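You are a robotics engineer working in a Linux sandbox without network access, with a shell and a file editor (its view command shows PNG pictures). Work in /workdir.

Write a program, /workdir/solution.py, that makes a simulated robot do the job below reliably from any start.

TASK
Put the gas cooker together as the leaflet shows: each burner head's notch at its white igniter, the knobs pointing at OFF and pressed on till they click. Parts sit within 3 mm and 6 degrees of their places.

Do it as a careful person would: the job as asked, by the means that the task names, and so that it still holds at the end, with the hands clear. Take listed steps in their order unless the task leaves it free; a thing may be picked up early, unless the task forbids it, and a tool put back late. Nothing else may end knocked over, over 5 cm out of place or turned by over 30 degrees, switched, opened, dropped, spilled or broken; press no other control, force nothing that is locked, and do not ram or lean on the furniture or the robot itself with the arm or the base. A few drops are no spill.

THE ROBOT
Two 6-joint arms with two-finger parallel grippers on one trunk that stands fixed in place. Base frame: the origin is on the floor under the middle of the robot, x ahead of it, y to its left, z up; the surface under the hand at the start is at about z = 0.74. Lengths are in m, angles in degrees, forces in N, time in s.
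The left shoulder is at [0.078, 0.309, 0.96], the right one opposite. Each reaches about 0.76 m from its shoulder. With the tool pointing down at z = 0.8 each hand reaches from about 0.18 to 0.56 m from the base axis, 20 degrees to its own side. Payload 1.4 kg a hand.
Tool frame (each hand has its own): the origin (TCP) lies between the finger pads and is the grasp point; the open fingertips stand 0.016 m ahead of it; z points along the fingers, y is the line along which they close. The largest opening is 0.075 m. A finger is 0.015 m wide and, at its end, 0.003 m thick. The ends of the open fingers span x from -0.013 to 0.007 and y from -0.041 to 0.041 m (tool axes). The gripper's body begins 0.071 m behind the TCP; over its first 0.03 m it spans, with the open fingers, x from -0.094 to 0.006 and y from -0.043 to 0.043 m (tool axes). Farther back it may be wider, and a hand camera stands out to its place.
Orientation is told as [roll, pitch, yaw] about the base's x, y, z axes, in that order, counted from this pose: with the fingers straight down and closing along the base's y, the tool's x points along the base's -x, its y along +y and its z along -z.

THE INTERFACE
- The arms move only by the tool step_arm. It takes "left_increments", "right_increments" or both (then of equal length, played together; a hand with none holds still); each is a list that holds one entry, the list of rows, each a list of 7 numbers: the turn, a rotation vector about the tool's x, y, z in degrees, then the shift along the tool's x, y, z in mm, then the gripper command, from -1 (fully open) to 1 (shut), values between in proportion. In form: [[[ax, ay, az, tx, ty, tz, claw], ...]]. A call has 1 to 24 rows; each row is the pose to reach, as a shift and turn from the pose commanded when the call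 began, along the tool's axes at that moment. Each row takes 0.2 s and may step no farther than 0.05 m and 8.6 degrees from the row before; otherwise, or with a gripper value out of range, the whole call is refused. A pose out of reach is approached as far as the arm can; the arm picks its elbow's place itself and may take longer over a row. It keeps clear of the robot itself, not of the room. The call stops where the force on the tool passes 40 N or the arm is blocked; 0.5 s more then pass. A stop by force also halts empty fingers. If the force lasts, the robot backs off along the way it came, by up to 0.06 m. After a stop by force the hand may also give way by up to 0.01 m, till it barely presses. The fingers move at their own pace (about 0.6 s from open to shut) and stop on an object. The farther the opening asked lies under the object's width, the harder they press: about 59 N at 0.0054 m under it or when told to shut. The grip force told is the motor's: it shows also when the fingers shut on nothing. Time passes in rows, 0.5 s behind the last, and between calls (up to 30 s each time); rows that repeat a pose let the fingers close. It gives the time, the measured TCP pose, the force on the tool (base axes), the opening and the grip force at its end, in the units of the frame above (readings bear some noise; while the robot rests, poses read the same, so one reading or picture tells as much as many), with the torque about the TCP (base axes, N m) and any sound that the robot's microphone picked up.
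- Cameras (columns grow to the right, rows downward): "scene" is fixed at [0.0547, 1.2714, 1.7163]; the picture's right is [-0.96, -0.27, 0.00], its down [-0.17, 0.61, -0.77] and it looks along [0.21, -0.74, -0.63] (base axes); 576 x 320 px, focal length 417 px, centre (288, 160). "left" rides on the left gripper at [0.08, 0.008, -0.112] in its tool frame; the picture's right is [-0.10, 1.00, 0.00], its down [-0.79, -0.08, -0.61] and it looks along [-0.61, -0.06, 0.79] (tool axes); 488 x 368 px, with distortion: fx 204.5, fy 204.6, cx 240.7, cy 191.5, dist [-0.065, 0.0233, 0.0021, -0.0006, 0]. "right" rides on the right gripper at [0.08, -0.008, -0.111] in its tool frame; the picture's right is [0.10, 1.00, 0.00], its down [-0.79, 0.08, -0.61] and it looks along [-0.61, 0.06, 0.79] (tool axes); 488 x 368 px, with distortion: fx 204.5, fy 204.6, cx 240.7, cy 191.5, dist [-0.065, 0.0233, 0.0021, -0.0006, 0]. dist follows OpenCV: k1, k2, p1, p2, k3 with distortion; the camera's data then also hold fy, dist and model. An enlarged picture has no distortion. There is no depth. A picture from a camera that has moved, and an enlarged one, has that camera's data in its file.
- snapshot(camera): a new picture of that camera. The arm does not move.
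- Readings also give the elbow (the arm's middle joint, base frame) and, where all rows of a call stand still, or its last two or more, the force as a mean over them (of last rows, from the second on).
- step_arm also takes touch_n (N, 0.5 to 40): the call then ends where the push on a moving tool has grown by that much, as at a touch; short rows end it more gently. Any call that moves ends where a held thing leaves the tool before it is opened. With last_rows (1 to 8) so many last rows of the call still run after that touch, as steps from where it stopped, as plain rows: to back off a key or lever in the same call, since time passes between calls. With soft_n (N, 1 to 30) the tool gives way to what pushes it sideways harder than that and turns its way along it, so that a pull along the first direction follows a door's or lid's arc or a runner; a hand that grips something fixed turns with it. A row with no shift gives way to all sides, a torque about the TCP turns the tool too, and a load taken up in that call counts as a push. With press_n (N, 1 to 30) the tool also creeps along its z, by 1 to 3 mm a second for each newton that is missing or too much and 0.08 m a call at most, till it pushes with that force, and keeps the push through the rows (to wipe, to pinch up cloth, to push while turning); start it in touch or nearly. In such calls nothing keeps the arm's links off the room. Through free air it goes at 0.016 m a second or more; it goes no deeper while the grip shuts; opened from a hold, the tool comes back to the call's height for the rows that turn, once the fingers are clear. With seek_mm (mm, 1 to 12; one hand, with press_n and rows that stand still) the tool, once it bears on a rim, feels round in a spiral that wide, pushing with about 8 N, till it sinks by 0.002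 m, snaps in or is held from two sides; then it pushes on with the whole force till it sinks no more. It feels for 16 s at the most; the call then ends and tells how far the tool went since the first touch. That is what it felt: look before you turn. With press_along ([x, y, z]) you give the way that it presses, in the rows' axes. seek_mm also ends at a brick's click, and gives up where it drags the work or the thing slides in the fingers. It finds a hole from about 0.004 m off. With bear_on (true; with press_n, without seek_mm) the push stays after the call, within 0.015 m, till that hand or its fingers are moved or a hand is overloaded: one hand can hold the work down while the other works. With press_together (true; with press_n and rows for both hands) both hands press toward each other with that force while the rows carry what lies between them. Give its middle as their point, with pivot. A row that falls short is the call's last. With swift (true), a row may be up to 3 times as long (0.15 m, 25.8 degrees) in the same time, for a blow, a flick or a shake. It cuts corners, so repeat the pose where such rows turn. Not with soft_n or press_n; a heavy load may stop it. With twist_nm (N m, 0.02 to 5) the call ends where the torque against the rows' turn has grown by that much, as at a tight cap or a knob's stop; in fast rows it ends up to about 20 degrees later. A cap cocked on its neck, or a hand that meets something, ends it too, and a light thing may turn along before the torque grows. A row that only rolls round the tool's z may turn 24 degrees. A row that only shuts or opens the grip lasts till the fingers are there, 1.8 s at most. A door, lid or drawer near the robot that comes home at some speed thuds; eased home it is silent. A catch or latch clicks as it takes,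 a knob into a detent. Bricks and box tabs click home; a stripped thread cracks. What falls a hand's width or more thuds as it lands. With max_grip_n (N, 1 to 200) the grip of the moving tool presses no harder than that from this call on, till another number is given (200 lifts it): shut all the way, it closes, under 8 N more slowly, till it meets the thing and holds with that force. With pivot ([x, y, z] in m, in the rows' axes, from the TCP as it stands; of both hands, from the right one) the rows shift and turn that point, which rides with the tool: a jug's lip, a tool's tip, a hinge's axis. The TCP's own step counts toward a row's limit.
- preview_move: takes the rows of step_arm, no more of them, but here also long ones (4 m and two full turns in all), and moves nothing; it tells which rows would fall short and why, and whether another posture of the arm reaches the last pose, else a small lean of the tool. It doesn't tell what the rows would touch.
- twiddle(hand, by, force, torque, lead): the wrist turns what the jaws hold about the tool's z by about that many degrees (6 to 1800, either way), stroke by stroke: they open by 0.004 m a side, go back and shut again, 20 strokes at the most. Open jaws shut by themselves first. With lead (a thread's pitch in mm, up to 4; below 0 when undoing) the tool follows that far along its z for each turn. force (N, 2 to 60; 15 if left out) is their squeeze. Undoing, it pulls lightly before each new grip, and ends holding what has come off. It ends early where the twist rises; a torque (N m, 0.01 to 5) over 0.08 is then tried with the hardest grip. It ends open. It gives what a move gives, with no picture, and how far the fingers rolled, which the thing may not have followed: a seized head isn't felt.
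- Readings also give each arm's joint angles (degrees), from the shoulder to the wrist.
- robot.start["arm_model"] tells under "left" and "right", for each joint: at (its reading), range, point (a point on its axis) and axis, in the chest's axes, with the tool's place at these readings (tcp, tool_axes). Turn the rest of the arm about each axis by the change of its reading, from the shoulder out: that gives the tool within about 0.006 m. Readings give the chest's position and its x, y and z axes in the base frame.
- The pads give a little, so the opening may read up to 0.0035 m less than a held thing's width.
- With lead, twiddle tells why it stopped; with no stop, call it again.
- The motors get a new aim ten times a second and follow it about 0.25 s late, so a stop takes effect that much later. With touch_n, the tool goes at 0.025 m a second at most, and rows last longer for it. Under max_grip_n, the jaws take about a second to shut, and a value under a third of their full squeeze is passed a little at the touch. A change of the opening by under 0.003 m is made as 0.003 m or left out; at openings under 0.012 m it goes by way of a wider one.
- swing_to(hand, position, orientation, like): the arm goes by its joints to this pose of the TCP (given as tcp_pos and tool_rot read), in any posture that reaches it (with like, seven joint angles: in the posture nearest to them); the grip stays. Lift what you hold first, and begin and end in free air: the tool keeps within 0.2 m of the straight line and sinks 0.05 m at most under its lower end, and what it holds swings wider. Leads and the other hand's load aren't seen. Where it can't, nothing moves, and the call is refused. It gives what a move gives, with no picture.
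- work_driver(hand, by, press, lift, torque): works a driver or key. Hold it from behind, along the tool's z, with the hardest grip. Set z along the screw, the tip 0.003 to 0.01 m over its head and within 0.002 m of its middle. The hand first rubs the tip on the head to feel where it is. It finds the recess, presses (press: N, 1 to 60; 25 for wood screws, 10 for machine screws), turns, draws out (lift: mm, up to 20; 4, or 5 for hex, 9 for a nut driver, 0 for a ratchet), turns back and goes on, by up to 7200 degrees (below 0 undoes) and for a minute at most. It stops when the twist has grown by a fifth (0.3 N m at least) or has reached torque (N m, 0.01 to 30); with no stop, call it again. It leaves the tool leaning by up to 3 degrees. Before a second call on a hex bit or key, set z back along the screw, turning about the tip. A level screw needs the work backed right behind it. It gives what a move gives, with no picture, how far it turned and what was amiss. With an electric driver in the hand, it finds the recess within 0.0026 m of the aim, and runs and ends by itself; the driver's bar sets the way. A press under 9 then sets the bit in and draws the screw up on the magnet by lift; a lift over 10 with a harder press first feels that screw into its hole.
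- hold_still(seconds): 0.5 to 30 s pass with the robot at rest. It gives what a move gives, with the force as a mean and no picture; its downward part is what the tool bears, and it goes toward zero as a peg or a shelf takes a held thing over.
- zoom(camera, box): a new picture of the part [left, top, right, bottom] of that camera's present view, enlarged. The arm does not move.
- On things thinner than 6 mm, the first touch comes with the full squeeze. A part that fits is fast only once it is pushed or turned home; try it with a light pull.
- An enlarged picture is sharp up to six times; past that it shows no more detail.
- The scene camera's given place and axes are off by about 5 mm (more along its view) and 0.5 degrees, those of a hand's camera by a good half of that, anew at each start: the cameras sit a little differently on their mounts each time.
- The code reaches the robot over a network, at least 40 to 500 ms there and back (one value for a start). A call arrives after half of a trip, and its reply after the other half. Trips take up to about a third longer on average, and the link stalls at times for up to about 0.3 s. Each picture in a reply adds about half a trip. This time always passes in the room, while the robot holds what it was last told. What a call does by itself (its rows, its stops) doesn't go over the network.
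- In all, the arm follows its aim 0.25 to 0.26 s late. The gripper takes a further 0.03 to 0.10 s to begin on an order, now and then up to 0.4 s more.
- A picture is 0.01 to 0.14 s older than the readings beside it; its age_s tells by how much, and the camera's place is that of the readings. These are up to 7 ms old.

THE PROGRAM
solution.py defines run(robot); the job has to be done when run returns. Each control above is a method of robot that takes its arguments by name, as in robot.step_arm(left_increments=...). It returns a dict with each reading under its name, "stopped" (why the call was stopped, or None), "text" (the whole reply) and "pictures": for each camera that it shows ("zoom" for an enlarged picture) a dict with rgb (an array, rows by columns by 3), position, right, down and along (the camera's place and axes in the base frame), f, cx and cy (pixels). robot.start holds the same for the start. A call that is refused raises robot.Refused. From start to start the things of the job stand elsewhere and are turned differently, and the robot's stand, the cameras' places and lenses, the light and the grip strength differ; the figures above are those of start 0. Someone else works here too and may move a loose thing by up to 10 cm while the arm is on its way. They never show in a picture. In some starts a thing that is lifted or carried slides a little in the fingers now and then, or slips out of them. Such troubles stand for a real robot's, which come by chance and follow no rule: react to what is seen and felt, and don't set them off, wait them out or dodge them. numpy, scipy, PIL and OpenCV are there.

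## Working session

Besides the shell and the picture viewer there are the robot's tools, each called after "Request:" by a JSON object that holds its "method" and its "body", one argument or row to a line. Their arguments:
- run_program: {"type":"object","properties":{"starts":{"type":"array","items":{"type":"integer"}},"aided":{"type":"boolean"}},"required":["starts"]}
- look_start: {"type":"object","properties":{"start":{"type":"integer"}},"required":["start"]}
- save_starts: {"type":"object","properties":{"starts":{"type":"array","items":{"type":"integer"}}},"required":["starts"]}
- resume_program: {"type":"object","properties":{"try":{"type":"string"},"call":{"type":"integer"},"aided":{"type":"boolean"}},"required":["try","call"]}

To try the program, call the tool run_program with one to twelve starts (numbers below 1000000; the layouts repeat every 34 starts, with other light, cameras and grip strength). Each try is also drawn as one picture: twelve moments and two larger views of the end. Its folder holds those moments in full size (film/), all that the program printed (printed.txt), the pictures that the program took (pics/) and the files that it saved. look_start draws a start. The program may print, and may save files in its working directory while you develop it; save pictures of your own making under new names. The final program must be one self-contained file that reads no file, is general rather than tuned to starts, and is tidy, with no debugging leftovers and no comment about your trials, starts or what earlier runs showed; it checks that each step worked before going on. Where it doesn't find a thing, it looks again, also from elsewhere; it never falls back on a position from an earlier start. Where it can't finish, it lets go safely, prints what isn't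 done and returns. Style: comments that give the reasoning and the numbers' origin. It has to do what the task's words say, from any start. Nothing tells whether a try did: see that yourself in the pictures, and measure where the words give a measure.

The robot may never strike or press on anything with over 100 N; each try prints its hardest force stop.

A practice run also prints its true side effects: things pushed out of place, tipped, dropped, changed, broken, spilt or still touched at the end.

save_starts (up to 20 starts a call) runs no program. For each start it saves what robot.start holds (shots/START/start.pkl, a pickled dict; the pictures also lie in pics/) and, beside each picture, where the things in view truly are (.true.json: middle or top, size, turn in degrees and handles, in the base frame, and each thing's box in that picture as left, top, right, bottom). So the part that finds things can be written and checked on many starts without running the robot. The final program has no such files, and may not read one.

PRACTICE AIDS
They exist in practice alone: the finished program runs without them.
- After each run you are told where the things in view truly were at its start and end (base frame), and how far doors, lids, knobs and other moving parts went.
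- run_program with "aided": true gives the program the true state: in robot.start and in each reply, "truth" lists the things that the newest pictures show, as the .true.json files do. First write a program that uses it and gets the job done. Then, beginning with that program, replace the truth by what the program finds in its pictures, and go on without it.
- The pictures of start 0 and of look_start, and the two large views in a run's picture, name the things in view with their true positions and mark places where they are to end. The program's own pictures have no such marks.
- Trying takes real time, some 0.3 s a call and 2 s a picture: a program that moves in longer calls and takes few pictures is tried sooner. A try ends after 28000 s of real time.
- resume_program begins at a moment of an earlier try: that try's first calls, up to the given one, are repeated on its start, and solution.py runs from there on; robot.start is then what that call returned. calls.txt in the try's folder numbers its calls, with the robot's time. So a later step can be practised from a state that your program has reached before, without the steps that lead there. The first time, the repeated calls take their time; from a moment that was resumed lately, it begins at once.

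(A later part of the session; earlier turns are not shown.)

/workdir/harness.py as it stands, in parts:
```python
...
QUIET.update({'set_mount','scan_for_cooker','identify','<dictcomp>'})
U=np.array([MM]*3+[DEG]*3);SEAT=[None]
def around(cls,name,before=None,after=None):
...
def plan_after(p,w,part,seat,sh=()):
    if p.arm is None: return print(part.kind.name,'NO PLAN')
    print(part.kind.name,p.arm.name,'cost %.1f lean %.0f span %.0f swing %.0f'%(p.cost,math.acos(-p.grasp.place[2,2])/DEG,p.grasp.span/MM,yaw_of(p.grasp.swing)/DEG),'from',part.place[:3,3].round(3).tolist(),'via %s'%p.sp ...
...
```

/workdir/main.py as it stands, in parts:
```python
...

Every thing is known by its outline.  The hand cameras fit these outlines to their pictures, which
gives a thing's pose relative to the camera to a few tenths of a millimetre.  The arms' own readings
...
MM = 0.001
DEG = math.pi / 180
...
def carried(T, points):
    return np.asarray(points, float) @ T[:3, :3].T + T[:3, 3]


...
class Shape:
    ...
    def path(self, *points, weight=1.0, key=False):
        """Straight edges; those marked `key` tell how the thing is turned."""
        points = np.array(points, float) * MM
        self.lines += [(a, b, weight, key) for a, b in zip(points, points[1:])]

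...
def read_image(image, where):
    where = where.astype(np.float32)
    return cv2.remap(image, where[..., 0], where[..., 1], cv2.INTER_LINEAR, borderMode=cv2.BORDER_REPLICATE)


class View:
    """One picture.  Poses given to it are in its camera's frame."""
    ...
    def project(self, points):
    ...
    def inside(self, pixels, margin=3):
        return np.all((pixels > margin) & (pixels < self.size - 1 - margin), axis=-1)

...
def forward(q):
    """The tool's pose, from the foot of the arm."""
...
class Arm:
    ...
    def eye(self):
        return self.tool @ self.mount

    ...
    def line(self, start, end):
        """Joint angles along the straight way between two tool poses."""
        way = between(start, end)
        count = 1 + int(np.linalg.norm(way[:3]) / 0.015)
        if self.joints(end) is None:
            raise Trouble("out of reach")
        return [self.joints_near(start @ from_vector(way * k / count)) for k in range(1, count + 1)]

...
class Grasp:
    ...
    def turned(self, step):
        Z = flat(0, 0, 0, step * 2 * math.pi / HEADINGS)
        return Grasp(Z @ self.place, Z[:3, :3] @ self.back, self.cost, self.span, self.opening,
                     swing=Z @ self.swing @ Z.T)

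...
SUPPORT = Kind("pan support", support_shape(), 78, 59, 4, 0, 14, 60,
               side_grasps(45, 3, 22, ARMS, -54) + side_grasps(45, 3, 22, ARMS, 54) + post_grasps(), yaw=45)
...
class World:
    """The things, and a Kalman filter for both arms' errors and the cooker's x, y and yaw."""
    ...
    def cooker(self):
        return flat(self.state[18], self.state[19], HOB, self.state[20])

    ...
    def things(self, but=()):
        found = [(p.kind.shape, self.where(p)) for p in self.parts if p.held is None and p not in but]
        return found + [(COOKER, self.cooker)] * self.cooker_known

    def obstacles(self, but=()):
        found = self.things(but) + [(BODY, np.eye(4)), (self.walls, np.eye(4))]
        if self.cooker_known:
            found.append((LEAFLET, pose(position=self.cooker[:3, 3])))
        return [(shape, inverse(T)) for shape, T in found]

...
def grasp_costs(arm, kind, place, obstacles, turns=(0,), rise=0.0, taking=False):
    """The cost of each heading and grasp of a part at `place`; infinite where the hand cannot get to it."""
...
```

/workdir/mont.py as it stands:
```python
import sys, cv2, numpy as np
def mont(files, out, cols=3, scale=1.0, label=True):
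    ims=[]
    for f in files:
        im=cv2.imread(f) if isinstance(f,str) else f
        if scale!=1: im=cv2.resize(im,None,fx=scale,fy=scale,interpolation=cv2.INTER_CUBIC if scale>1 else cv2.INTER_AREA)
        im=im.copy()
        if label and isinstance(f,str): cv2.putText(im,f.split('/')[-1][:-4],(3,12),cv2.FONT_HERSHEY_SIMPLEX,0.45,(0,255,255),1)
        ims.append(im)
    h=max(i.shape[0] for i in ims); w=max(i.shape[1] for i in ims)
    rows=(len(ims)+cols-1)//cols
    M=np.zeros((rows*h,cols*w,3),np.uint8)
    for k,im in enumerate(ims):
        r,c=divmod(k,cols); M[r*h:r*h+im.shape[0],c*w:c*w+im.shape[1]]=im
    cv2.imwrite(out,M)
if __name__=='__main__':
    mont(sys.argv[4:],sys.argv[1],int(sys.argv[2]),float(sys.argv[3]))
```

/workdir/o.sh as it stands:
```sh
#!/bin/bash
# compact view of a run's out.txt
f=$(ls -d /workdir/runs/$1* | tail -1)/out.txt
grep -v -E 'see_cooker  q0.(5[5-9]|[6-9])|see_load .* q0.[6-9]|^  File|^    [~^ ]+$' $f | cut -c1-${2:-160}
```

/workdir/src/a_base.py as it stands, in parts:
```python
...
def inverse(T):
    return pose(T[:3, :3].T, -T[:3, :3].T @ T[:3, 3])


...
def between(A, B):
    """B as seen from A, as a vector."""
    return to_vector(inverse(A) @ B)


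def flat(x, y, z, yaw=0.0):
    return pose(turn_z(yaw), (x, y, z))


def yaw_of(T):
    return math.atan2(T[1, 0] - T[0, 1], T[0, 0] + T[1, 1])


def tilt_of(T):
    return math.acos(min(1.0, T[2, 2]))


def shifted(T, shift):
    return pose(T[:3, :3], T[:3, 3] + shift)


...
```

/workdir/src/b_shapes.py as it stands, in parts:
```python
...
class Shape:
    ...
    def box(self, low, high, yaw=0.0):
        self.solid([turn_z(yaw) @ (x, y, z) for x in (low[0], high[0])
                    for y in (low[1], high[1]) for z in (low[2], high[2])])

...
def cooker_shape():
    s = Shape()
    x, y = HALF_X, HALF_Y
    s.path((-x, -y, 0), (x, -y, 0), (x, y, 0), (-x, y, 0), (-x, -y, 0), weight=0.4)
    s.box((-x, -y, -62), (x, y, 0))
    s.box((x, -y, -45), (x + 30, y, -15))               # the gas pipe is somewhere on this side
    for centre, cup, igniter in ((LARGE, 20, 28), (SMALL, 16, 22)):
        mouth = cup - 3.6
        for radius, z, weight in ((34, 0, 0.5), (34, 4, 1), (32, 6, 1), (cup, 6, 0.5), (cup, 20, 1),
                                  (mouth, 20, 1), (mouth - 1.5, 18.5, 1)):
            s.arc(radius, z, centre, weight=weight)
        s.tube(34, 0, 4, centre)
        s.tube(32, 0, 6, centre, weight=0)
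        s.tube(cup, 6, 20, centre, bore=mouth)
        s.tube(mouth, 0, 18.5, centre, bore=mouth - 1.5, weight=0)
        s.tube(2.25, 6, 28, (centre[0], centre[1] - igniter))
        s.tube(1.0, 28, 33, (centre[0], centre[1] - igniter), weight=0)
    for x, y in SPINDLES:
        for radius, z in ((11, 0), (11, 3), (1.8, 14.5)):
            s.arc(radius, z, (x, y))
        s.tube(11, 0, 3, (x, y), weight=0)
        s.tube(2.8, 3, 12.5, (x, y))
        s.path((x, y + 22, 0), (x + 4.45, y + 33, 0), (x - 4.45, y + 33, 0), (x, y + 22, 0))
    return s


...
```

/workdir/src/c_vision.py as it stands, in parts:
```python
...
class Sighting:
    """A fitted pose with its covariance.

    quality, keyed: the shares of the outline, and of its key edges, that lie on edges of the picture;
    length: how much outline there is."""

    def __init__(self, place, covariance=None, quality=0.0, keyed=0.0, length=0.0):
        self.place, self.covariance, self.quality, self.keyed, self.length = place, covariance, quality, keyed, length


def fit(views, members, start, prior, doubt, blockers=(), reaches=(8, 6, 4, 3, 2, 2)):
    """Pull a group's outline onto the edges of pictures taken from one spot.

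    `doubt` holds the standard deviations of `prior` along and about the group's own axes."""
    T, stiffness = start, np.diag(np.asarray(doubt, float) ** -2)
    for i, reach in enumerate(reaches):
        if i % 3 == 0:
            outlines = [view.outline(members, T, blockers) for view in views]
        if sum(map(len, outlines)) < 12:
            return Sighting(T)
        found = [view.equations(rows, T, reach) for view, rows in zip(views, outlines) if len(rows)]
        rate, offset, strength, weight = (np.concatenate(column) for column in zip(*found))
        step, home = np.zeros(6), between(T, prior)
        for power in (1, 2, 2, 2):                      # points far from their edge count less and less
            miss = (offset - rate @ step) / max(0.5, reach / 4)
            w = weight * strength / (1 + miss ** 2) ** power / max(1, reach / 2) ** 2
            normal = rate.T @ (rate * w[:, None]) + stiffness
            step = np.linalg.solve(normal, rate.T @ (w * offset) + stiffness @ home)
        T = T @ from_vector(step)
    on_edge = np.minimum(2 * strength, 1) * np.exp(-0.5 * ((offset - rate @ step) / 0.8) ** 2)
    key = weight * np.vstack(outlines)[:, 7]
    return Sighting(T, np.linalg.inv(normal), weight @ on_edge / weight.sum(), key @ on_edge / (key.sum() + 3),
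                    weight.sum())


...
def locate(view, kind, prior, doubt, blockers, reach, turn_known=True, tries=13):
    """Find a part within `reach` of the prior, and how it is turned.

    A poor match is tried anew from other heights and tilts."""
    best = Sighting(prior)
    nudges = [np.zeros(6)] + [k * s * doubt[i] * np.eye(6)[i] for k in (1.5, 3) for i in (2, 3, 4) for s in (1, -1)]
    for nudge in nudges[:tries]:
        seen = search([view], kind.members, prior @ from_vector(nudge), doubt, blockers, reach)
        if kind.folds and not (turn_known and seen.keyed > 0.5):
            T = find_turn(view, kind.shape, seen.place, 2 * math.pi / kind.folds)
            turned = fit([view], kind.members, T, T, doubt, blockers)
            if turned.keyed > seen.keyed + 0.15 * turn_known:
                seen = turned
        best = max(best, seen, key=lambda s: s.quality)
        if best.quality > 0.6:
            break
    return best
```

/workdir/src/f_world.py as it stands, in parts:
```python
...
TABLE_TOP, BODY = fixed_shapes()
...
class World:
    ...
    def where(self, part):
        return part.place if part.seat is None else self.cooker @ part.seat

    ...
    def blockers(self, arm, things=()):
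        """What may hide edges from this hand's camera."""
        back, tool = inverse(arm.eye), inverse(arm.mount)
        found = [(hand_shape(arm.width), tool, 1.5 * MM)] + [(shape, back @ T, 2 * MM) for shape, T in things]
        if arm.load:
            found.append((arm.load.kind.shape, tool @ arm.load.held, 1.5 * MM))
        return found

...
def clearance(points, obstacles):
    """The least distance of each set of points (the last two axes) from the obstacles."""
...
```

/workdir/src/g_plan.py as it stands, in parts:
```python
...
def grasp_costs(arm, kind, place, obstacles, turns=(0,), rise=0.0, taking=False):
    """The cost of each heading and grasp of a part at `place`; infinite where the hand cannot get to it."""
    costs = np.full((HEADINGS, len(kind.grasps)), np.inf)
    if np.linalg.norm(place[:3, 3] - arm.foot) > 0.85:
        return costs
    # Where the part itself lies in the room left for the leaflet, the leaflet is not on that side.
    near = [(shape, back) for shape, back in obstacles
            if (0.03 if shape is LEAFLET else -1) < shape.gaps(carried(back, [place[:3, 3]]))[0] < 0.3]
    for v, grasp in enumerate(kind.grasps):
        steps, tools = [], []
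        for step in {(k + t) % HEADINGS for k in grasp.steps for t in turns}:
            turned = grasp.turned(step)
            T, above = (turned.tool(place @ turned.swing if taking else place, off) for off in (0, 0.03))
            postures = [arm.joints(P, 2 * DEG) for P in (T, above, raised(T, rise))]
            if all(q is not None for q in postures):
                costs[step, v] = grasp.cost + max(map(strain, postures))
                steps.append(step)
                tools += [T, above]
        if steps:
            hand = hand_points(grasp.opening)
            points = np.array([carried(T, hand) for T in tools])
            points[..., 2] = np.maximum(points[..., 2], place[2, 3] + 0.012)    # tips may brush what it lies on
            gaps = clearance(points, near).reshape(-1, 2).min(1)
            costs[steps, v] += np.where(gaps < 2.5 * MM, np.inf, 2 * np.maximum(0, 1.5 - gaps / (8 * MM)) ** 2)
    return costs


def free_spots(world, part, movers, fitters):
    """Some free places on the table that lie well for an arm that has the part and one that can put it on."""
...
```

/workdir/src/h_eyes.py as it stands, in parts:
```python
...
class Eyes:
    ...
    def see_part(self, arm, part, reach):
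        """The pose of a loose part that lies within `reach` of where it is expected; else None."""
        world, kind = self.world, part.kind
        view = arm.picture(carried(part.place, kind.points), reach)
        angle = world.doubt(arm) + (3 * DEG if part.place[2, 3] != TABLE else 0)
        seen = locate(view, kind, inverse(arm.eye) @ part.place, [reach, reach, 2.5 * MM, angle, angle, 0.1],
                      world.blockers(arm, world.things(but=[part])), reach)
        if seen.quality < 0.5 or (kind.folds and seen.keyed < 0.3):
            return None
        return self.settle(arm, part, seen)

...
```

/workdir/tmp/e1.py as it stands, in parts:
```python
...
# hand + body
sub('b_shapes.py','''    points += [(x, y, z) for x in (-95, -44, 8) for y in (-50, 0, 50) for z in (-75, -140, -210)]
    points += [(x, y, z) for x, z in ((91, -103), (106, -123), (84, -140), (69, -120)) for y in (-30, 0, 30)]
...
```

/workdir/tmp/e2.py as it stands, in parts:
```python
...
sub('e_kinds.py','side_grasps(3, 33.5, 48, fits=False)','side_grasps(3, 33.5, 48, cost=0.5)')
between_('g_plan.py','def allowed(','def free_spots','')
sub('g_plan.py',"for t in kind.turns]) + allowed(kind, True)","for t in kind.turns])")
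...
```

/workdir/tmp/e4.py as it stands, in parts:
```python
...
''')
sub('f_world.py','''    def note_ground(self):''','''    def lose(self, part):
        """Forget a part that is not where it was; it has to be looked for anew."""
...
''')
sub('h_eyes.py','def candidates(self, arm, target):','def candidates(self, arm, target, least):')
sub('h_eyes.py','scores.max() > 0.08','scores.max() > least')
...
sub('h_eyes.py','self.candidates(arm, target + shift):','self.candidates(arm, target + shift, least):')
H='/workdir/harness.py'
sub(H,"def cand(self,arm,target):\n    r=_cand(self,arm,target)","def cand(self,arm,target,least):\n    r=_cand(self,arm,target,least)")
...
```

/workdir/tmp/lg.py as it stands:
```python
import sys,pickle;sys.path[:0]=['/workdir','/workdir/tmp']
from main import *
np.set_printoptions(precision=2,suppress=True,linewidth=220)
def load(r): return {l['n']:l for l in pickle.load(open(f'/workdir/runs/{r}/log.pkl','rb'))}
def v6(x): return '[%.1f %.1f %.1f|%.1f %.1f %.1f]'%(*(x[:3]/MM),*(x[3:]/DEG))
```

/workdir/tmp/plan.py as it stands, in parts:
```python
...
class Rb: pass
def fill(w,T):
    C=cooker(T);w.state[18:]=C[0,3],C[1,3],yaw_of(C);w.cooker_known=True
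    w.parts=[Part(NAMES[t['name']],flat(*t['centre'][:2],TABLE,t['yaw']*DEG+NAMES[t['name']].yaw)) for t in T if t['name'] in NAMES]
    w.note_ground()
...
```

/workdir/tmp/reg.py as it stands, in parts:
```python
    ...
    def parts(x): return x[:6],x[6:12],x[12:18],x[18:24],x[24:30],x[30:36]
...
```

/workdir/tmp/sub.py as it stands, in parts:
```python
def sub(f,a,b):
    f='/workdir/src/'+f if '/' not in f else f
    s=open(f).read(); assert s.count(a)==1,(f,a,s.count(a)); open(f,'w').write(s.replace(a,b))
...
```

```bash
cd /workdir; ./o.sh 020_start8 200 | grep -v 'tile\|  id ' | tail -n +20 | head -110; echo; ./o.sh 020_start13 200 | tail -12
```

```text
     113_see_cooker  q0.54 k0.00 [1.0 -0.0 -0.1|0.0 0.0 0.0]
     115_see_seated tray q0.77 k0.00 [1.1 -0.1 -0.8|-0.2 -0.5 0.0]
   SEATED tray [1.1 -0.1 -0.8|-0.2 -0.5 0.0]
tray right cost 0.4 lean 42 span 4 swing 0 from [0.234, -0.249, 0.74]  t=114
     116_see_part tray q0.91 k0.00 [0.4 1.7 2.9|-0.9 0.5 0.0]
   may_go True
     117_see_part tray q0.93 k0.00 [-0.0 1.3 1.4|-0.6 0.4 0.0]
   at [1.2 -0.1 -0.7|-0.1 0.2 0.0]
   held [0.1 1.6 -1.4|0.3 -0.8 0.2] width 4.4
   miss [1.5 6.8 38.5|2.6 -0.2 -0.2]
   miss [0.4 1.7 9.1|0.6 -0.3 0.1]
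   miss [0.3 2.0 7.1|0.8 -0.2 0.1]
   miss [0.9 -0.2 9.2|0.1 -0.2 0.1]
   miss [0.9 -0.8 1.3|0.0 -0.2 0.2]
     136_see_seated tray q0.93 k0.00 [0.8 -0.7 -0.6|-0.1 -0.2 0.0]
   SEATED tray [0.8 -0.7 -0.6|-0.1 -0.2 0.0]
small head left cost 0.5 lean 0 span 45 swing 0 from [0.341, 0.438, 0.74]  t=152
     137_see_part small head q0.83 k0.69 [-2.9 0.4 -1.9|-0.2 -0.1 0.4]
     138_see_part small head q0.80 k0.73 [0.4 0.5 -1.5|-0.1 -0.0 -0.3]
   at [0.7 -0.8 -0.1|-0.2 -0.0 0.1]
   held [0.1 -0.0 0.7|-0.0 0.0 0.6] width 44.6
   miss [0.7 -1.3 38.1|-0.5 0.1 0.1]
   miss [1.1 0.6 17.7|0.3 -0.4 0.3]
   miss [-0.3 -0.2 6.8|0.1 -0.0 0.1]
   miss [-0.5 -0.2 0.3|-0.1 -0.2 -0.0]
     154_see_seated small head q0.89 k0.72 [-0.3 -0.0 0.3|-0.0 -0.0 0.0]
   SEATED small head [-0.3 -0.0 0.3|-0.0 -0.0 0.0]
large head left cost 1.7 lean 12 span 57 swing 0 from [0.186, -0.035, 0.74]  t=188
     155_see_part large head q0.43 k0.00 [0.4 -0.2 4.2|-0.0 -0.7 -0.0]
   NOT THERE
large head left cost 1.1 lean 12 span 57 swing 0 from [0.19, -0.034, 0.74]  t=209
     168_see_part large head q0.44 k0.18 [0.6 -3.9 4.5|0.5 -0.6 -94.1]
   NOT THERE
large head left cost 1.3 lean 12 span 57 swing 0 from [0.188, -0.032, 0.74]  t=232
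     181_see_part large head q0.42 k0.18 [2.2 -1.9 4.2|0.1 -0.1 -96.8]
   NOT THERE
large head left cost 1.2 lean 12 span 57 swing 0 from [0.189, -0.034, 0.74]  t=254
     194_see_part large head q0.44 k0.17 [1.0 -3.2 4.1|0.1 -0.2 -95.8]
   NOT THERE
large head left cost 1.2 lean 12 span 57 swing 0 from [0.19, -0.034, 0.74]  t=277
     207_see_part large head q0.44 k0.17 [1.8 -3.3 4.5|1.0 -0.9 -95.7]
   NOT THERE
large head left cost 1.2 lean 12 span 57 swing 0 from [0.189, -0.034, 0.74]  t=299
     220_see_part large head q0.42 k0.17 [-0.5 -3.2 3.6|0.1 -0.2 -96.6]
   NOT THERE
large head left cost 1.2 lean 12 span 57 swing 0 from [0.189, -0.034, 0.74]  t=322
     233_see_part large head q0.43 k0.03 [0.8 -3.0 3.5|0.0 -1.3 -1.4]
   NOT THERE
large head left cost 1.2 lean 12 span 57 swing 0 from [0.189, -0.034, 0.74]  t=344
     246_see_part large head q0.43 k0.18 [1.0 -3.9 4.0|0.1 -0.1 -94.8]
   NOT THERE
large head left cost 1.2 lean 12 span 57 swing 0 from [0.189, -0.034, 0.74]  t=367
     259_see_part large head q0.42 k0.18 [0.7 -3.2 3.7|1.0 -0.9 -95.5]
   NOT THERE
large head left cost 1.1 lean 12 span 57 swing 0 from [0.19, -0.033, 0.74]  t=389
     272_see_part large head q0.44 k0.03 [-0.0 -4.2 3.7|-0.0 -0.1 2.0]
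   NOT THERE
large head left cost 1.2 lean 12 span 57 swing 0 from [0.189, -0.034, 0.74]  t=412
     285_see_part large head q0.46 k0.03 [0.4 -3.6 3.1|-0.0 0.6 1.3]
   NOT THERE
large head left cost 1.2 lean 12 span 57 swing 0 from [0.189, -0.033, 0.74]  t=434
     298_see_part large head q0.42 k0.17 [0.3 -2.7 3.2|0.5 0.3 -96.1]
   NOT THERE
Stopped, as the large head is not on its seat.
Not put on: large head, flame ring, small cap, large cap, pan support, pan support, knob, knob
real 460s

   at [1.4 0.4 -0.1|0.1 0.2 0.2]
   held [1.7 1.1 0.9|0.6 -0.2 0.2] width 57.4
   miss [-0.1 -1.2 28.0|-0.1 0.6 -0.3]
   miss [-1.2 -1.8 9.7|0.0 0.5 -0.1]
   miss [-0.5 -0.3 8.7|-0.2 0.1 0.1]
   miss [-0.1 0.3 0.5|-0.0 0.3 0.1]
     250_see_seated large cap q0.84 k0.00 [-0.2 0.1 0.2|0.2 0.0 0.3]
   SEATED large cap [-0.2 0.1 0.2|0.2 0.0 0.3]
pan support NO PLAN
Stopped, as the pan support is not on its seat.
Not put on: pan support, pan support, knob, knob
real 511s
```

```bash
cd /workdir; python mont.py tmp/m.png 2 1 runs/020_start8/ov/155* runs/020_start8/ov/168* runs/020_start8/ov/167* runs/020_start8/ov/166*; ./o.sh 020_start8 200 | grep -A8 'from .0.186'; ./o.sh 020_start13 200 | grep 'support'
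```

```text
large head left cost 1.7 lean 12 span 57 swing 0 from [0.186, -0.035, 0.74]  t=188
     155_see_part large head q0.43 k0.00 [0.4 -0.2 4.2|-0.0 -0.7 -0.0]
   NOT THERE
  tile right [ 0.19 -0.03  0.74] large_head:0.34 1
    id 156 large head [ 0.19 -0.03] large_head:0.47/0.19 small_head:0.20/0.29 flame_ring:0.29/0.00 large_cap:0.39/0.00 small_cap:0.17/0.00 knob:0.21/0.05 -> None
  tile left [0.28 0.03 0.74] large_head:0.31 1
    id 162 large head [ 0.19 -0.04] large_head:0.79/0.45 small_head:0.20/0.19 flame_ring:0.23/0.00 large_cap:0.40/0.00 small_cap:0.26/0.00 knob:0.25/0.04 -> large head
large head left cost 1.1 lean 12 span 57 swing 0 from [0.19, -0.034, 0.74]  t=209
     168_see_part large head q0.44 k0.18 [0.6 -3.9 4.5|0.5 -0.6 -94.1]
  tile left [0.48 0.59 0.74] tray:0.50 pan_support:0.31 2
    id 57 tray [0.49 0.7 ] tray:0.97/0.00 pan_support:0.21/0.08 -> tray
  tile right [ 0.48 -0.25  0.74] tray:0.65 pan_support:0.40 2
    id 59 tray [ 0.48 -0.18] tray:0.95/0.00 pan_support:0.29/0.04 -> tray
  tile left [0.68 0.59 0.74] pan_support:0.26 1
    id 61 pan support [0.77 0.57] tray:0.30/0.00 pan_support:0.69/0.65 -> pan support
  tile right [ 0.68 -0.25  0.74] pan_support:0.43 1
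    id 63 pan support [ 0.68 -0.18] tray:0.30/0.00 pan_support:0.76/0.72 -> pan support
pan support NO PLAN
Stopped, as the pan support is not on its seat.
Not put on: pan support, pan support, knob, knob
```

View /workdir/tmp/m.png

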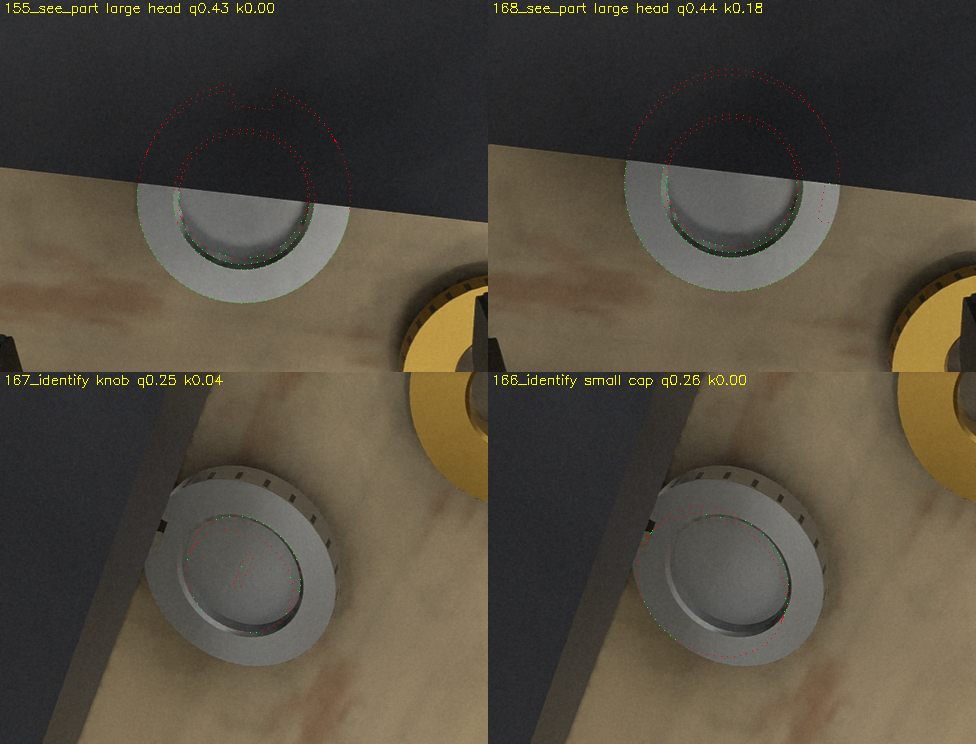

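```bash
cd /workdir; cat > tmp/t.py <<'E'
from plan import *
from lg import load,v6
np.set_printoptions(precision=3,suppress=True)
L=load('020_start13');l=L[62];P=l['arms'][0]['eye']@l['place'];print(l['kind'],P[:3,3],yaw_of(P)/DEG,tilt_of(P)/DEG,L[250]['cooker'][:3,3],yaw_of(L[250]['cooker'])/DEG)
s=13
r=Rb();r.start=pickle.load(open(f'shots/{s}/start.pkl','rb'));w=World(r);fill(w,things(s));print(w.cooker[:3,3])
p=max([p for p in w.parts if p.kind is SUPPORT],key=lambda p:p.place[1,3]);a=w.arms[0];print(yaw_of(p.place)/DEG)
for n in(50,100,150,250):
  e=L[n]['arms'][0];print(n,v6(between(shifted(forward(e['q']),a.foot),e['eye']@inverse(e['mount']))))
E
PYTHONPATH=$PYTHONPATH:tmp python tmp/t.py
```

```text
pan support [0.767 0.572 0.742] -39.36398466607108 0.18080067057102134 [0.582 0.224 0.802] 85.26282637720514
[0.57  0.223 0.802]
140.0
50 [-9.1 -1.5 -0.8|-0.1 -2.1 2.7]
100 [-12.2 9.7 1.2|-2.0 -1.3 3.1]
150 [-4.8 -6.1 1.1|1.5 -1.8 3.5]
250 [-10.1 -2.5 1.1|-0.0 -2.0 3.9]
```

```bash
cd /workdir; cat > tmp/t.py <<'E'
from plan import *
np.set_printoptions(precision=1,suppress=True,linewidth=200)
s=13
for dx in(0,.006,.012,.02,.03):
  r=Rb();r.start=pickle.load(open(f'shots/{s}/start.pkl','rb'));w=World(r);fill(w,things(s));w.state[6]=-dx
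  p=max([p for p in w.parts if p.kind is SUPPORT],key=lambda p:p.place[1,3]);a=w.arms[0]
  ob=w.obstacles(but=[p])
  c=grasp_costs(a,SUPPORT,p.place,ob,taking=True);ok=np.flatnonzero(np.isfinite(c.min(0)))
  g=grasp_costs(a,SUPPORT,w.cooker@flat(.102,.0395,0,45*DEG),ob,SUPPORT.turns,.024)
  print(dx,[(round(math.acos(-SUPPORT.grasps[v].place[2,2])/DEG),round(yaw_of(SUPPORT.grasps[v].swing)/DEG),round(c[:,v].min(),1),round(g[:,v].min(),1)) for v in ok])
E
PYTHONPATH=$PYTHONPATH:tmp python tmp/t.py | sed 's/np.float64//g'; python mont.py tmp/m.png 2 1 runs/020_start13/ov/062* $(ls runs/020_start13/ov/*see_cooker* | sed -n '1p;3p;5p')
```

```text
0 [(50, -26, (4.4), (2.7)), (50, -37, (4.4), (3.3)), (55, -37, (4.8), (3.5)), (60, -37, (4.9), (3.8))]
0.006 [(50, -26, (6.2), (2.7)), (50, -37, (6.2), (3.3)), (55, -37, (4.9), (3.5)), (60, -37, (4.9), (3.8))]
0.012 [(55, -37, (5.2), (3.5)), (60, -37, (4.9), (3.8))]
0.02 [(55, -37, (6.3), (3.5)), (60, -37, (4.9), (3.8))]
0.03 [(60, -37, (5.3), (3.8))]
```

View /workdir/tmp/m.png

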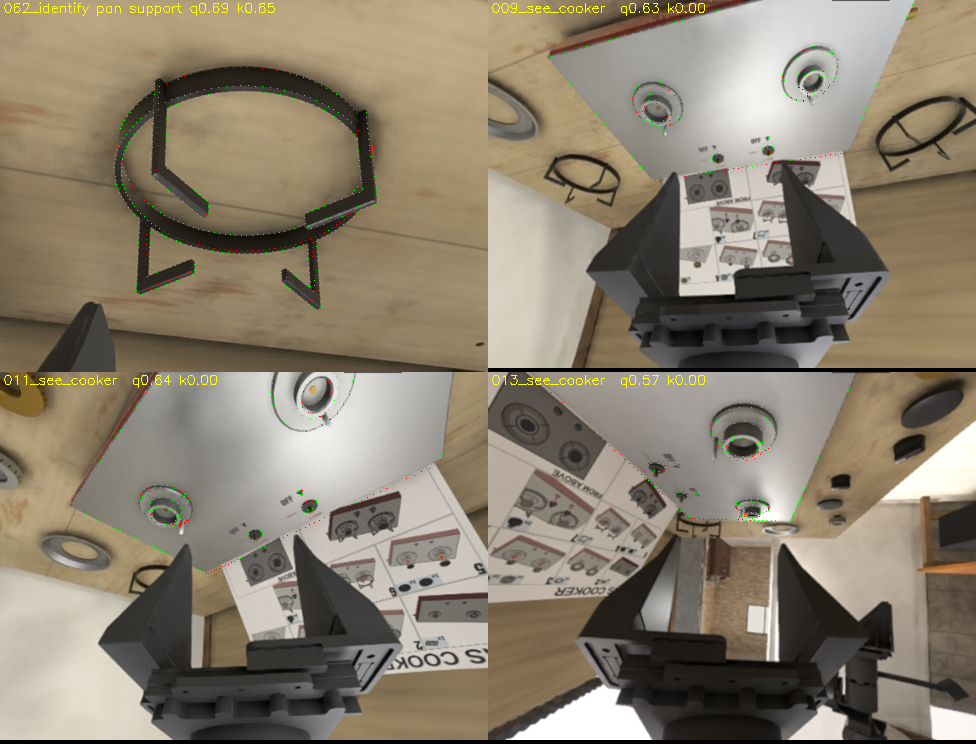

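```bash
cd /workdir; cat > tmp/leaf.py <<'E'
import sys,pickle;sys.path[:0]=['/workdir','/workdir/tmp']
from main import *
from lay import things,cooker
ims=[]
for s in range(34):
    r=pickle.load(open(f'shots/{s}/start.pkl','rb'));C=cooker(things(s))
    for cam in('scene','left','right'):
        p=r['pictures'][cam];v=View(p);eye=carried(inverse(C),v.told[:3,3])
        if eye[0]<.3: continue
        zs,ys=np.meshgrid(np.arange(.02,-.09,-.001),np.arange(-.15,.15,.001),indexing='ij')
        P=np.stack([0*ys+.2,ys,zs],-1);Pc=carried(inverse(v.told)@C,P.reshape(-1,3));px=v.project(Pc).reshape(*ys.shape,2)
        if not v.inside(px).all(): continue
        im=read_image(np.ascontiguousarray(p['rgb'][...,::-1]),px)
        for y in range(50,300,50): cv2.line(im,(y,0),(y,12),(0,255,0),1)
        cv2.putText(im,'%d %s'%(s,cam),(2,105),0,.45,(0,255,255),1);ims.append(im)
ims=ims[:18];ims+=[ims[0]*0]*(-len(ims)%3)
cv2.imwrite('tmp/m.png',np.vstack([np.hstack(ims[i:i+3]) for i in range(0,len(ims),3)]))
E
python tmp/leaf.py
```

```text
(no output)
```

View /workdir/tmp/m.png

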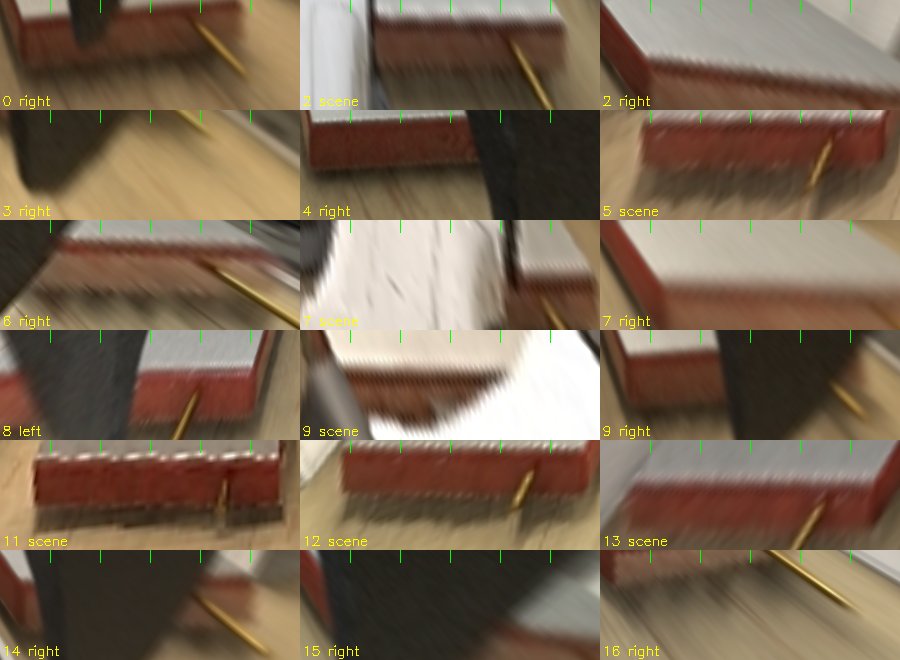

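```bash
cd /workdir; cat > tmp/e5.py <<'E'
from sub import *
sub('b_shapes.py','''    s.box((x, -y, -45), (x + 30, y, -15))               # the gas pipe is somewhere on this side''','''    s.box((x, 62, -30), (x + 31, 78, -14))              # the gas pipe''')
sub('f_world.py','''        if arm.load:
            found.append((arm.load.kind.shape''','''        found.append((BODY, back, 0.0))
        if arm.load:
            found.append((arm.load.kind.shape''')
sub('c_vision.py','''    length: how much outline there is."""

    def __init__(self, place, covariance=None, quality=0.0, keyed=0.0, length=0.0):
        self.place, self.covariance, self.quality, self.keyed, self.length = place, covariance, quality, keyed, length
''','''    length, key_length: how much of each is in sight."""

    def __init__(self, place, covariance=None, quality=0.0, keyed=0.0, length=0.0, key_length=0.0):
        self.place, self.covariance, self.quality, self.keyed = place, covariance, quality, keyed
        self.length, self.key_length = length, key_length

    @property
    def key_missed(self):
        """The key edges should show, but do not."""
        return self.key_length > 6 and self.keyed < 0.3
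''')
sub('c_vision.py','''                    weight.sum())''','''                    weight.sum(), key.sum())''')
sub('c_vision.py','''            if turned.keyed > seen.keyed + 0.15 * turn_known:''','''            if turned.keyed > (max(seen.keyed + 0.15, 0.3) if turn_known else seen.keyed):''')
sub('h_eyes.py','if seen.quality < 0.5 or (kind.folds and seen.keyed < 0.3):','if seen.quality < 0.5 or seen.key_missed:')
sub('g_plan.py','''            costs[steps, v] += np.where(gaps < 2.5 * MM, np.inf, 2 * np.maximum(0, 1.5 - gaps / (8 * MM)) ** 2)
''','''            costs[steps, v] += np.where(gaps < 2.5 * MM, np.inf, 2 * np.maximum(0, 1.5 - gaps / (8 * MM)) ** 2)
            eyes = np.array([carried(T, arm.mount[:3, 3]) for T in tools[1::2]]) - place[:3, 3]
            gaps = clearance(place[:3, 3] + eyes[:, None] * np.linspace(0, 1, 20)[:, None], [(BODY, np.eye(4))])
            costs[steps, v] += np.maximum(0, 1 - gaps / 0.015)      # the platform may hide the part from the camera
''')
H='/workdir/harness.py'
sub(H,"    if p.arm is None: return print","    PLANS.append(dict(state=w.state.copy(),sides=list(w.sides),ground=w.ground,parts=[(q.kind.name,q.place,q.seat) for q in w.parts],part=w.parts.index(part),seat=seat,mounts=[a.mount for a in w.arms]));pickle.dump(PLANS,open('plans.pkl','wb'))\n    if p.arm is None: return print")
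sub(H,"SEAT=[None]","SEAT=[None];PLANS=[]")
E
PYTHONPATH=$PYTHONPATH:tmp python tmp/e5.py && ./build.sh && python tmp/plan.py 13 8 23 12 10 4; for r in 020_start1 020_start3 020_start13; do ./o.sh $r 200 | grep -E 'cost|SEATED|!!|lag|NOT|looked' | sed 's/from.*t=/t=/' | paste -sd' ' | sed 's/  */ /g'; echo; done
```

```text
13 12s pan support: L6.2 l55 e52/124 r-3/-40 | knob: L4.0* l0 e109/108 r6/-92 > L1.6 l34 e108/51 r90/1 | knob: L4.0* l12 e146/97 r98/3 > L1.4 l34 e150/47 r5/-6
8 4s large head: L2.4 l25 e96/89 r-62/110 | knob: L2.2 l25 e127/55 r31/-103
23 8s small head: L2.5* l25 e125/82 r0/0 > L0.1 l12 e128/56 r0/-5 | large cap: L2.5 l12 e156/90 r69/-2 | knob: L4.7* l12 e148/122 r-51/78 > L0.4 l0 e122/109 r-78/-24
12 9s flame ring: L2.7 l12 e126/84 r-39/-32 | large cap: L2.5 l25 e125/87 r-31/-52 | knob: L3.8 l12 e152/63 r-56/71
10 5s small head: L2.5* l12 e142/98 r31/-1 > L0.4 l24 e140/76 r-11/4
4 3s 
looked t=91 tray left cost 0.3 lean 42 span 4 swing 0 t=91 SEATED tray [2.8 1.4 -1.7|0.6 -1.1 0.0] tray left cost 0.4 lean 42 span 4 swing 0 t=125 SEATED tray [2.0 1.3 -1.8|0.6 -1.2 0.0] tray left cost 0.4 lean 42 span 4 swing 0 t=158 SEATED tray [0.8 0.2 -0.7|0.6 -0.9 0.0] tray left cost 0.3 lean 42 span 4 swing 0 t=191 SEATED tray [0.1 -1.2 -1.2|-0.3 -0.2 -0.0] small head left cost 0.2 lean 12 span 45 swing 0 t=228 SEATED small head [-0.3 -0.6 0.3|-0.0 0.1 -0.2] large head left cost 0.7 lean 12 span 57 swing 0 t=275 SEATED large head [-0.4 -0.6 0.4|0.0 0.1 -0.1] flame ring left cost 0.4 lean 24 span 57 swing 0 t=319 SEATED flame ring [0.5 -0.1 0.4|0.2 0.1 0.1] small cap left cost 0.2 lean 12 span 46 swing 0 t=354 SEATED small cap [1.5 -1.2 0.0|-0.1 -0.1 -0.0] large cap left cost 0.4 lean 24 span 58 swing 0 t=383 SEATED large cap [-0.2 0.1 0.2|0.2 0.0 0.3]

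looked t=66 tray left cost 0.3 lean 42 span 4 swing 0 t=66 SEATED tray [-0.2 0.6 -0.6|-0.1 -0.2 -0.0] tray right cost 0.4 lean 42 span 4 swing 0 t=97 SEATED tray [0.2 -0.1 -0.5|-0.1 -0.3 -0.0] large head right cost 3.0 lean 12 span 57 swing 0 t=130 large head left cost 0.8 lean 34 span 57 swing 0 t=153 SEATED large head [0.4 0.8 0.3|0.0 -0.1 -0.2] small head left cost 1.3 lean 42 span 45 swing 0 t=187 SEATED small head [-0.4 0.3 0.2|0.1 -0.1 -0.2] flame ring left cost 0.8 lean 34 span 57 swing 0 t=220 SEATED flame ring [1.7 -1.2 0.3|0.0 0.1 -0.0] large cap left cost 0.8 lean 34 span 58 swing 0 t=248 SEATED large cap [1.4 -0.0 0.1|0.0 0.0 0.3] small cap left cost 1.2 lean 42 span 46 swing 0 t=272 SEATED small cap [0.9 -0.4 0.2|0.0 0.1 -0.0] pan support left cost 0.5 lean 24 span 3 swing 0 t=301 lag [ 0.09 -2.22 0.44 -1.64 0.4 -0.14] q [-2.7 51.6 52.2 56.5 15.6 40.5] ["left joints allow a turn about the tool's z of: [70.0, -160.0]"] lag [-0.27 -2.2 0.35 -1.46 0.73 -0.02] q [-3. 51.3 53.2 55.4 15.7 40.4] ["left joints allow a turn about the tool's z of: [70.0, -160.0]"] SEATED pan support [0.2 0.4 0.2|0.0 -0.1 0.1] pan support right cost 1.4 lean 34 span 3 swing 0 t=334 NOT THERE pan support right cost 1.4 lean 34 span 3 swing 0 t=347 SEATED pan support [0.9 -0.5 0.2|0.0 -0.1 0.2] knob left cost 1.4 lean 0 span 34 swing 0 t=386 !! 434.6 None ["left joints allow a turn about the tool's z of: [200.0, -30.0]", 'heard: snap'] SEATED knob [-0.2 0.2 -0.3|-0.0 0.3 -0.0] knob left cost 0.3 lean 12 span 11 swing 0 t=441 !! 467.8 None ["left joints allow a turn about the tool's z of: [150.0, -90.0]", 'heard: snap'] SEATED knob [-1.2 1.9 -1.2|0.4 0.1 0.1]

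looked t=91 tray left cost 0.3 lean 42 span 4 swing 0 t=91 SEATED tray [2.8 1.4 -1.7|0.6 -1.1 0.0] tray left cost 0.4 lean 42 span 4 swing 0 t=125 SEATED tray [2.0 1.3 -1.8|0.6 -1.2 0.0] tray left cost 0.4 lean 42 span 4 swing 0 t=158 SEATED tray [0.8 0.2 -0.7|0.6 -0.9 0.0] tray left cost 0.3 lean 42 span 4 swing 0 t=191 SEATED tray [0.1 -1.2 -1.2|-0.3 -0.2 -0.0] small head left cost 0.2 lean 12 span 45 swing 0 t=228 SEATED small head [-0.3 -0.6 0.3|-0.0 0.1 -0.2] large head left cost 0.7 lean 12 span 57 swing 0 t=275 SEATED large head [-0.4 -0.6 0.4|0.0 0.1 -0.1] flame ring left cost 0.4 lean 24 span 57 swing 0 t=319 SEATED flame ring [0.5 -0.1 0.4|0.2 0.1 0.1] small cap left cost 0.2 lean 12 span 46 swing 0 t=354 SEATED small cap [1.5 -1.2 0.0|-0.1 -0.1 -0.0] large cap left cost 0.4 lean 24 span 58 swing 0 t=383 SEATED large cap [-0.2 0.1 0.2|0.2 0.0 0.3]
```

```bash
cd /workdir; sed -i 's|f=$(ls -d /workdir/runs/$1\* . tail -1)|f=$(ls -d /workdir/runs/$1* \| head -1)|' o.sh; cat o.sh; ./o.sh 020_start13 | sed -n '/looked/,/t=158/p'; ./o.sh 020_start1 200 | grep -E 'cost|SEATED|!!|lag|NOT|looked' | sed 's/from.*t=/t=/' | paste -sd' ' | sed 's/  */ /g';  ./o.sh 020_start3 | sed -n '/t=386/,$p'
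```

```text
#!/bin/bash
# compact view of a run's out.txt
f=$(ls -d /workdir/runs/$1* | head -1)/out.txt
grep -v -E 'see_cooker  q0.(5[5-9]|[6-9])|see_load .* q0.[6-9]|^  File|^    [~^ ]+$' $f | cut -c1-${2:-160}
looked t=91
tray left cost 0.3 lean 42 span 4 swing 0 from [0.493, 0.7, 0.74]  t=91
     065_see_part tray q0.92 k0.00 [3.0 -0.2 1.5|0.2 -0.6 0.0]
     066_see_part tray q0.93 k0.00 [0.9 -0.2 2.8|0.3 -0.7 0.0]
   at [1.2 -0.3 0.2|0.2 0.1 -0.0]
   held [1.9 -0.9 -1.3|0.1 0.8 -0.1] width 4.0
   miss [-0.9 -9.4 44.2|-0.9 1.0 -0.2]
   miss [-1.0 0.2 9.4|0.3 -0.8 -0.1]
   miss [3.2 1.1 2.0|0.3 -0.7 -0.2]
     079_see_seated tray q0.83 k0.00 [2.8 1.4 -1.7|0.6 -1.1 0.0]
   SEATED tray [2.8 1.4 -1.7|0.6 -1.1 0.0]
tray left cost 0.4 lean 42 span 4 swing 0 from [0.555, 0.328, 0.801]  t=125
     080_see_part tray q0.91 k0.00 [-1.0 0.0 0.6|-0.6 0.4 0.0]
     081_see_part tray q0.72 k0.00 [0.4 -1.0 -0.5|-0.2 0.1 0.0]
   at [0.9 -1.2 -0.2|0.1 0.3 0.2]
   held [1.0 -0.9 -0.6|0.2 0.9 -0.0] width 4.0
   miss [-3.2 -4.8 38.4|-1.0 0.6 -0.1]
   miss [-0.3 -3.1 7.8|-0.1 0.4 -0.6]
   miss [-1.5 -2.4 7.0|-0.4 0.5 -0.2]
   miss [-0.4 -1.3 8.2|-0.4 0.1 0.1]
   miss [2.0 0.5 2.9|0.5 -0.5 -0.2]
   miss [1.8 0.9 0.8|0.3 -0.6 -0.1]
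     103_see_seated tray q0.83 k0.00 [2.0 1.3 -1.8|0.6 -1.2 0.0]
   SEATED tray [2.0 1.3 -1.8|0.6 -1.2 0.0]
tray left cost 0.4 lean 42 span 4 swing 0 from [0.555, 0.328, 0.8]  t=158
looked t=83 tray left cost 0.4 lean 42 span 4 swing 0 t=83 SEATED tray [0.4 -0.4 -0.3|-0.1 -0.1 0.0] tray right cost 0.4 lean 42 span 4 swing 0 t=110 SEATED tray [0.7 -0.2 -0.7|-0.1 0.0 -0.0] large head left cost 0.0 lean 0 span 57 swing 0 t=148 SEATED large head [-0.0 0.5 0.3|0.1 0.1 0.2] small head left cost 0.6 lean 12 span 45 swing 0 t=181 SEATED small head [-0.3 0.7 0.3|-0.0 0.0 0.0] flame ring left cost 0.0 lean 0 span 57 swing 0 t=215 SEATED flame ring [0.3 -0.8 0.3|-0.2 -0.2 -0.0] large cap left cost 0.0 lean 0 span 58 swing 0 t=243 SEATED large cap [0.2 0.2 0.1|0.3 -0.1 -0.0] small cap left cost 0.2 lean 12 span 46 swing 0 t=270 SEATED small cap [0.6 -0.5 0.3|-0.0 0.1 -0.1] pan support left cost 1.0 lean 34 span 3 swing 0 t=302 lag [-0.29 0.37 1. -2.43 0.1 -0.28] q [ 10.1 16.5 116.1 21.8 25.5 46.6] ["left joints allow a turn about the tool's z of: [70.0, -170.0]"] SEATED pan support [1.0 1.3 -0.0|-0.0 0.0 0.5] pan support right cost 0.4 lean 24 span 3 swing 0 t=340 SEATED pan support [-0.6 0.0 0.6|0.1 -0.3 -0.0] knob left cost 1.3 lean 0 span 34 swing 0 t=379 !! 427.1 None ["left joints allow a turn about the tool's z of: [40.0, -200.0]", 'heard: snap'] SEATED knob [2.0 0.0 -0.5|0.4 0.5 -0.6] knob left cost 1.0 lean 0 span 34 swing 0 t=433 !! 474.1 None ["left joints allow a turn about the tool's z of: [70.0, -170.0]", 'heard: snap'] SEATED knob [0.9 0.4 -1.5|0.6 -0.5 -0.4]
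knob left cost 1.4 lean 0 span 34 swing 0 from [0.394, 0.176, 0.74]  t=386
     285_see_part knob q0.91 k0.82 [-4.5 0.3 -0.6|0.2 0.4 0.0]
     286_see_part knob q0.89 k0.82 [0.5 -0.1 -0.5|0.5 0.4 -0.1]
   at [0.3 -0.6 1.7|0.2 0.1 -0.1]
   held [-0.6 0.4 1.7|0.7 0.0 -0.4] width 34.9
     290_see_cooker  q0.50 k0.37 [-0.0 -0.0 0.1|-0.1 0.2 0.1]
   miss [0.0 3.4 37.2|0.3 -0.3 0.4]
     292_see_cooker  q0.53 k0.41 [0.3 -1.9 -1.2|-0.6 -0.4 -0.1]
     293_see_cooker  q0.52 k0.37 [-0.0 0.2 0.1|-0.2 0.2 0.0]
   miss [-0.9 -3.8 15.6|0.1 0.6 0.1]
     295_see_cooker  q0.53 k0.37 [0.9 -1.6 -1.1|-0.5 -0.2 0.0]
     296_see_cooker  q0.53 k0.37 [-0.1 -0.0 0.3|-0.3 -0.0 -0.1]
   miss [0.2 -1.1 17.2|-0.1 -0.1 -0.0]
     298_see_cooker  q0.51 k0.36 [0.2 -1.4 -2.2|-0.4 -0.1 -0.0]
     299_see_cooker  q0.50 k0.37 [-0.1 0.1 0.3|-0.2 0.1 -0.0]
   miss [0.2 1.7 17.2|0.5 0.0 -0.0]
     301_see_cooker  q0.53 k0.38 [0.8 -1.7 -1.6|-0.4 -0.0 0.1]
     302_see_cooker  q0.52 k0.38 [-0.1 -0.1 0.4|-0.3 -0.2 -0.2]
   miss [0.2 0.6 16.3|0.3 -0.0 -0.0]
     304_see_cooker  q0.51 k0.32 [0.8 -0.9 -1.3|-0.2 -0.4 -0.0]
     305_see_cooker  q0.49 k0.34 [0.0 0.0 -0.0|0.1 -0.1 0.0]
   miss [-0.1 0.3 8.5|-0.4 0.4 -0.1]
     307_see_cooker  q0.52 k0.33 [1.4 -1.1 -2.2|-0.2 -0.5 -0.1]
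     308_see_cooker  q0.50 k0.37 [-0.0 0.0 -0.1|0.1 -0.1 0.0]
   miss [0.0 0.5 2.6|-0.3 -0.2 0.0]
   press 18
   press 30
    !! 434.6 None ["left joints allow a turn about the tool's z of: [200.0, -30.0]", 'heard: snap']
     311_see_seated knob q0.91 k0.89 [-0.2 0.2 -0.3|-0.0 0.3 -0.0]
   SEATED knob [-0.2 0.2 -0.3|-0.0 0.3 -0.0]
knob left cost 0.3 lean 12 span 11 swing 0 from [0.403, 0.1, 0.74]  t=441
     312_see_part knob q0.93 k0.92 [3.3 -1.3 -0.8|0.1 -0.0 -0.6]
     313_see_part knob q0.89 k0.94 [0.3 0.4 -0.1|-0.0 0.0 0.0]
   at [1.5 0.1 0.9|0.1 0.5 0.2]
   held [-0.0 0.8 1.2|0.5 0.1 0.5] width 11.1
   miss [1.8 2.3 36.0|0.5 -0.3 -0.3]
   miss [-0.6 0.0 17.4|0.1 -0.3 -0.4]
   miss [-0.7 1.3 6.7|-0.3 0.0 -0.2]
   miss [-0.5 1.8 0.5|0.1 0.4 0.3]
   press 18
    !! 467.8 None ["left joints allow a turn about the tool's z of: [150.0, -90.0]", 'heard: snap']
     329_see_seated knob q0.91 k0.88 [-1.2 1.9 -1.2|0.4 0.1 0.1]
   SEATED knob [-1.2 1.9 -1.2|0.4 0.1 0.1]
The cooker is put together.
real 733s
```

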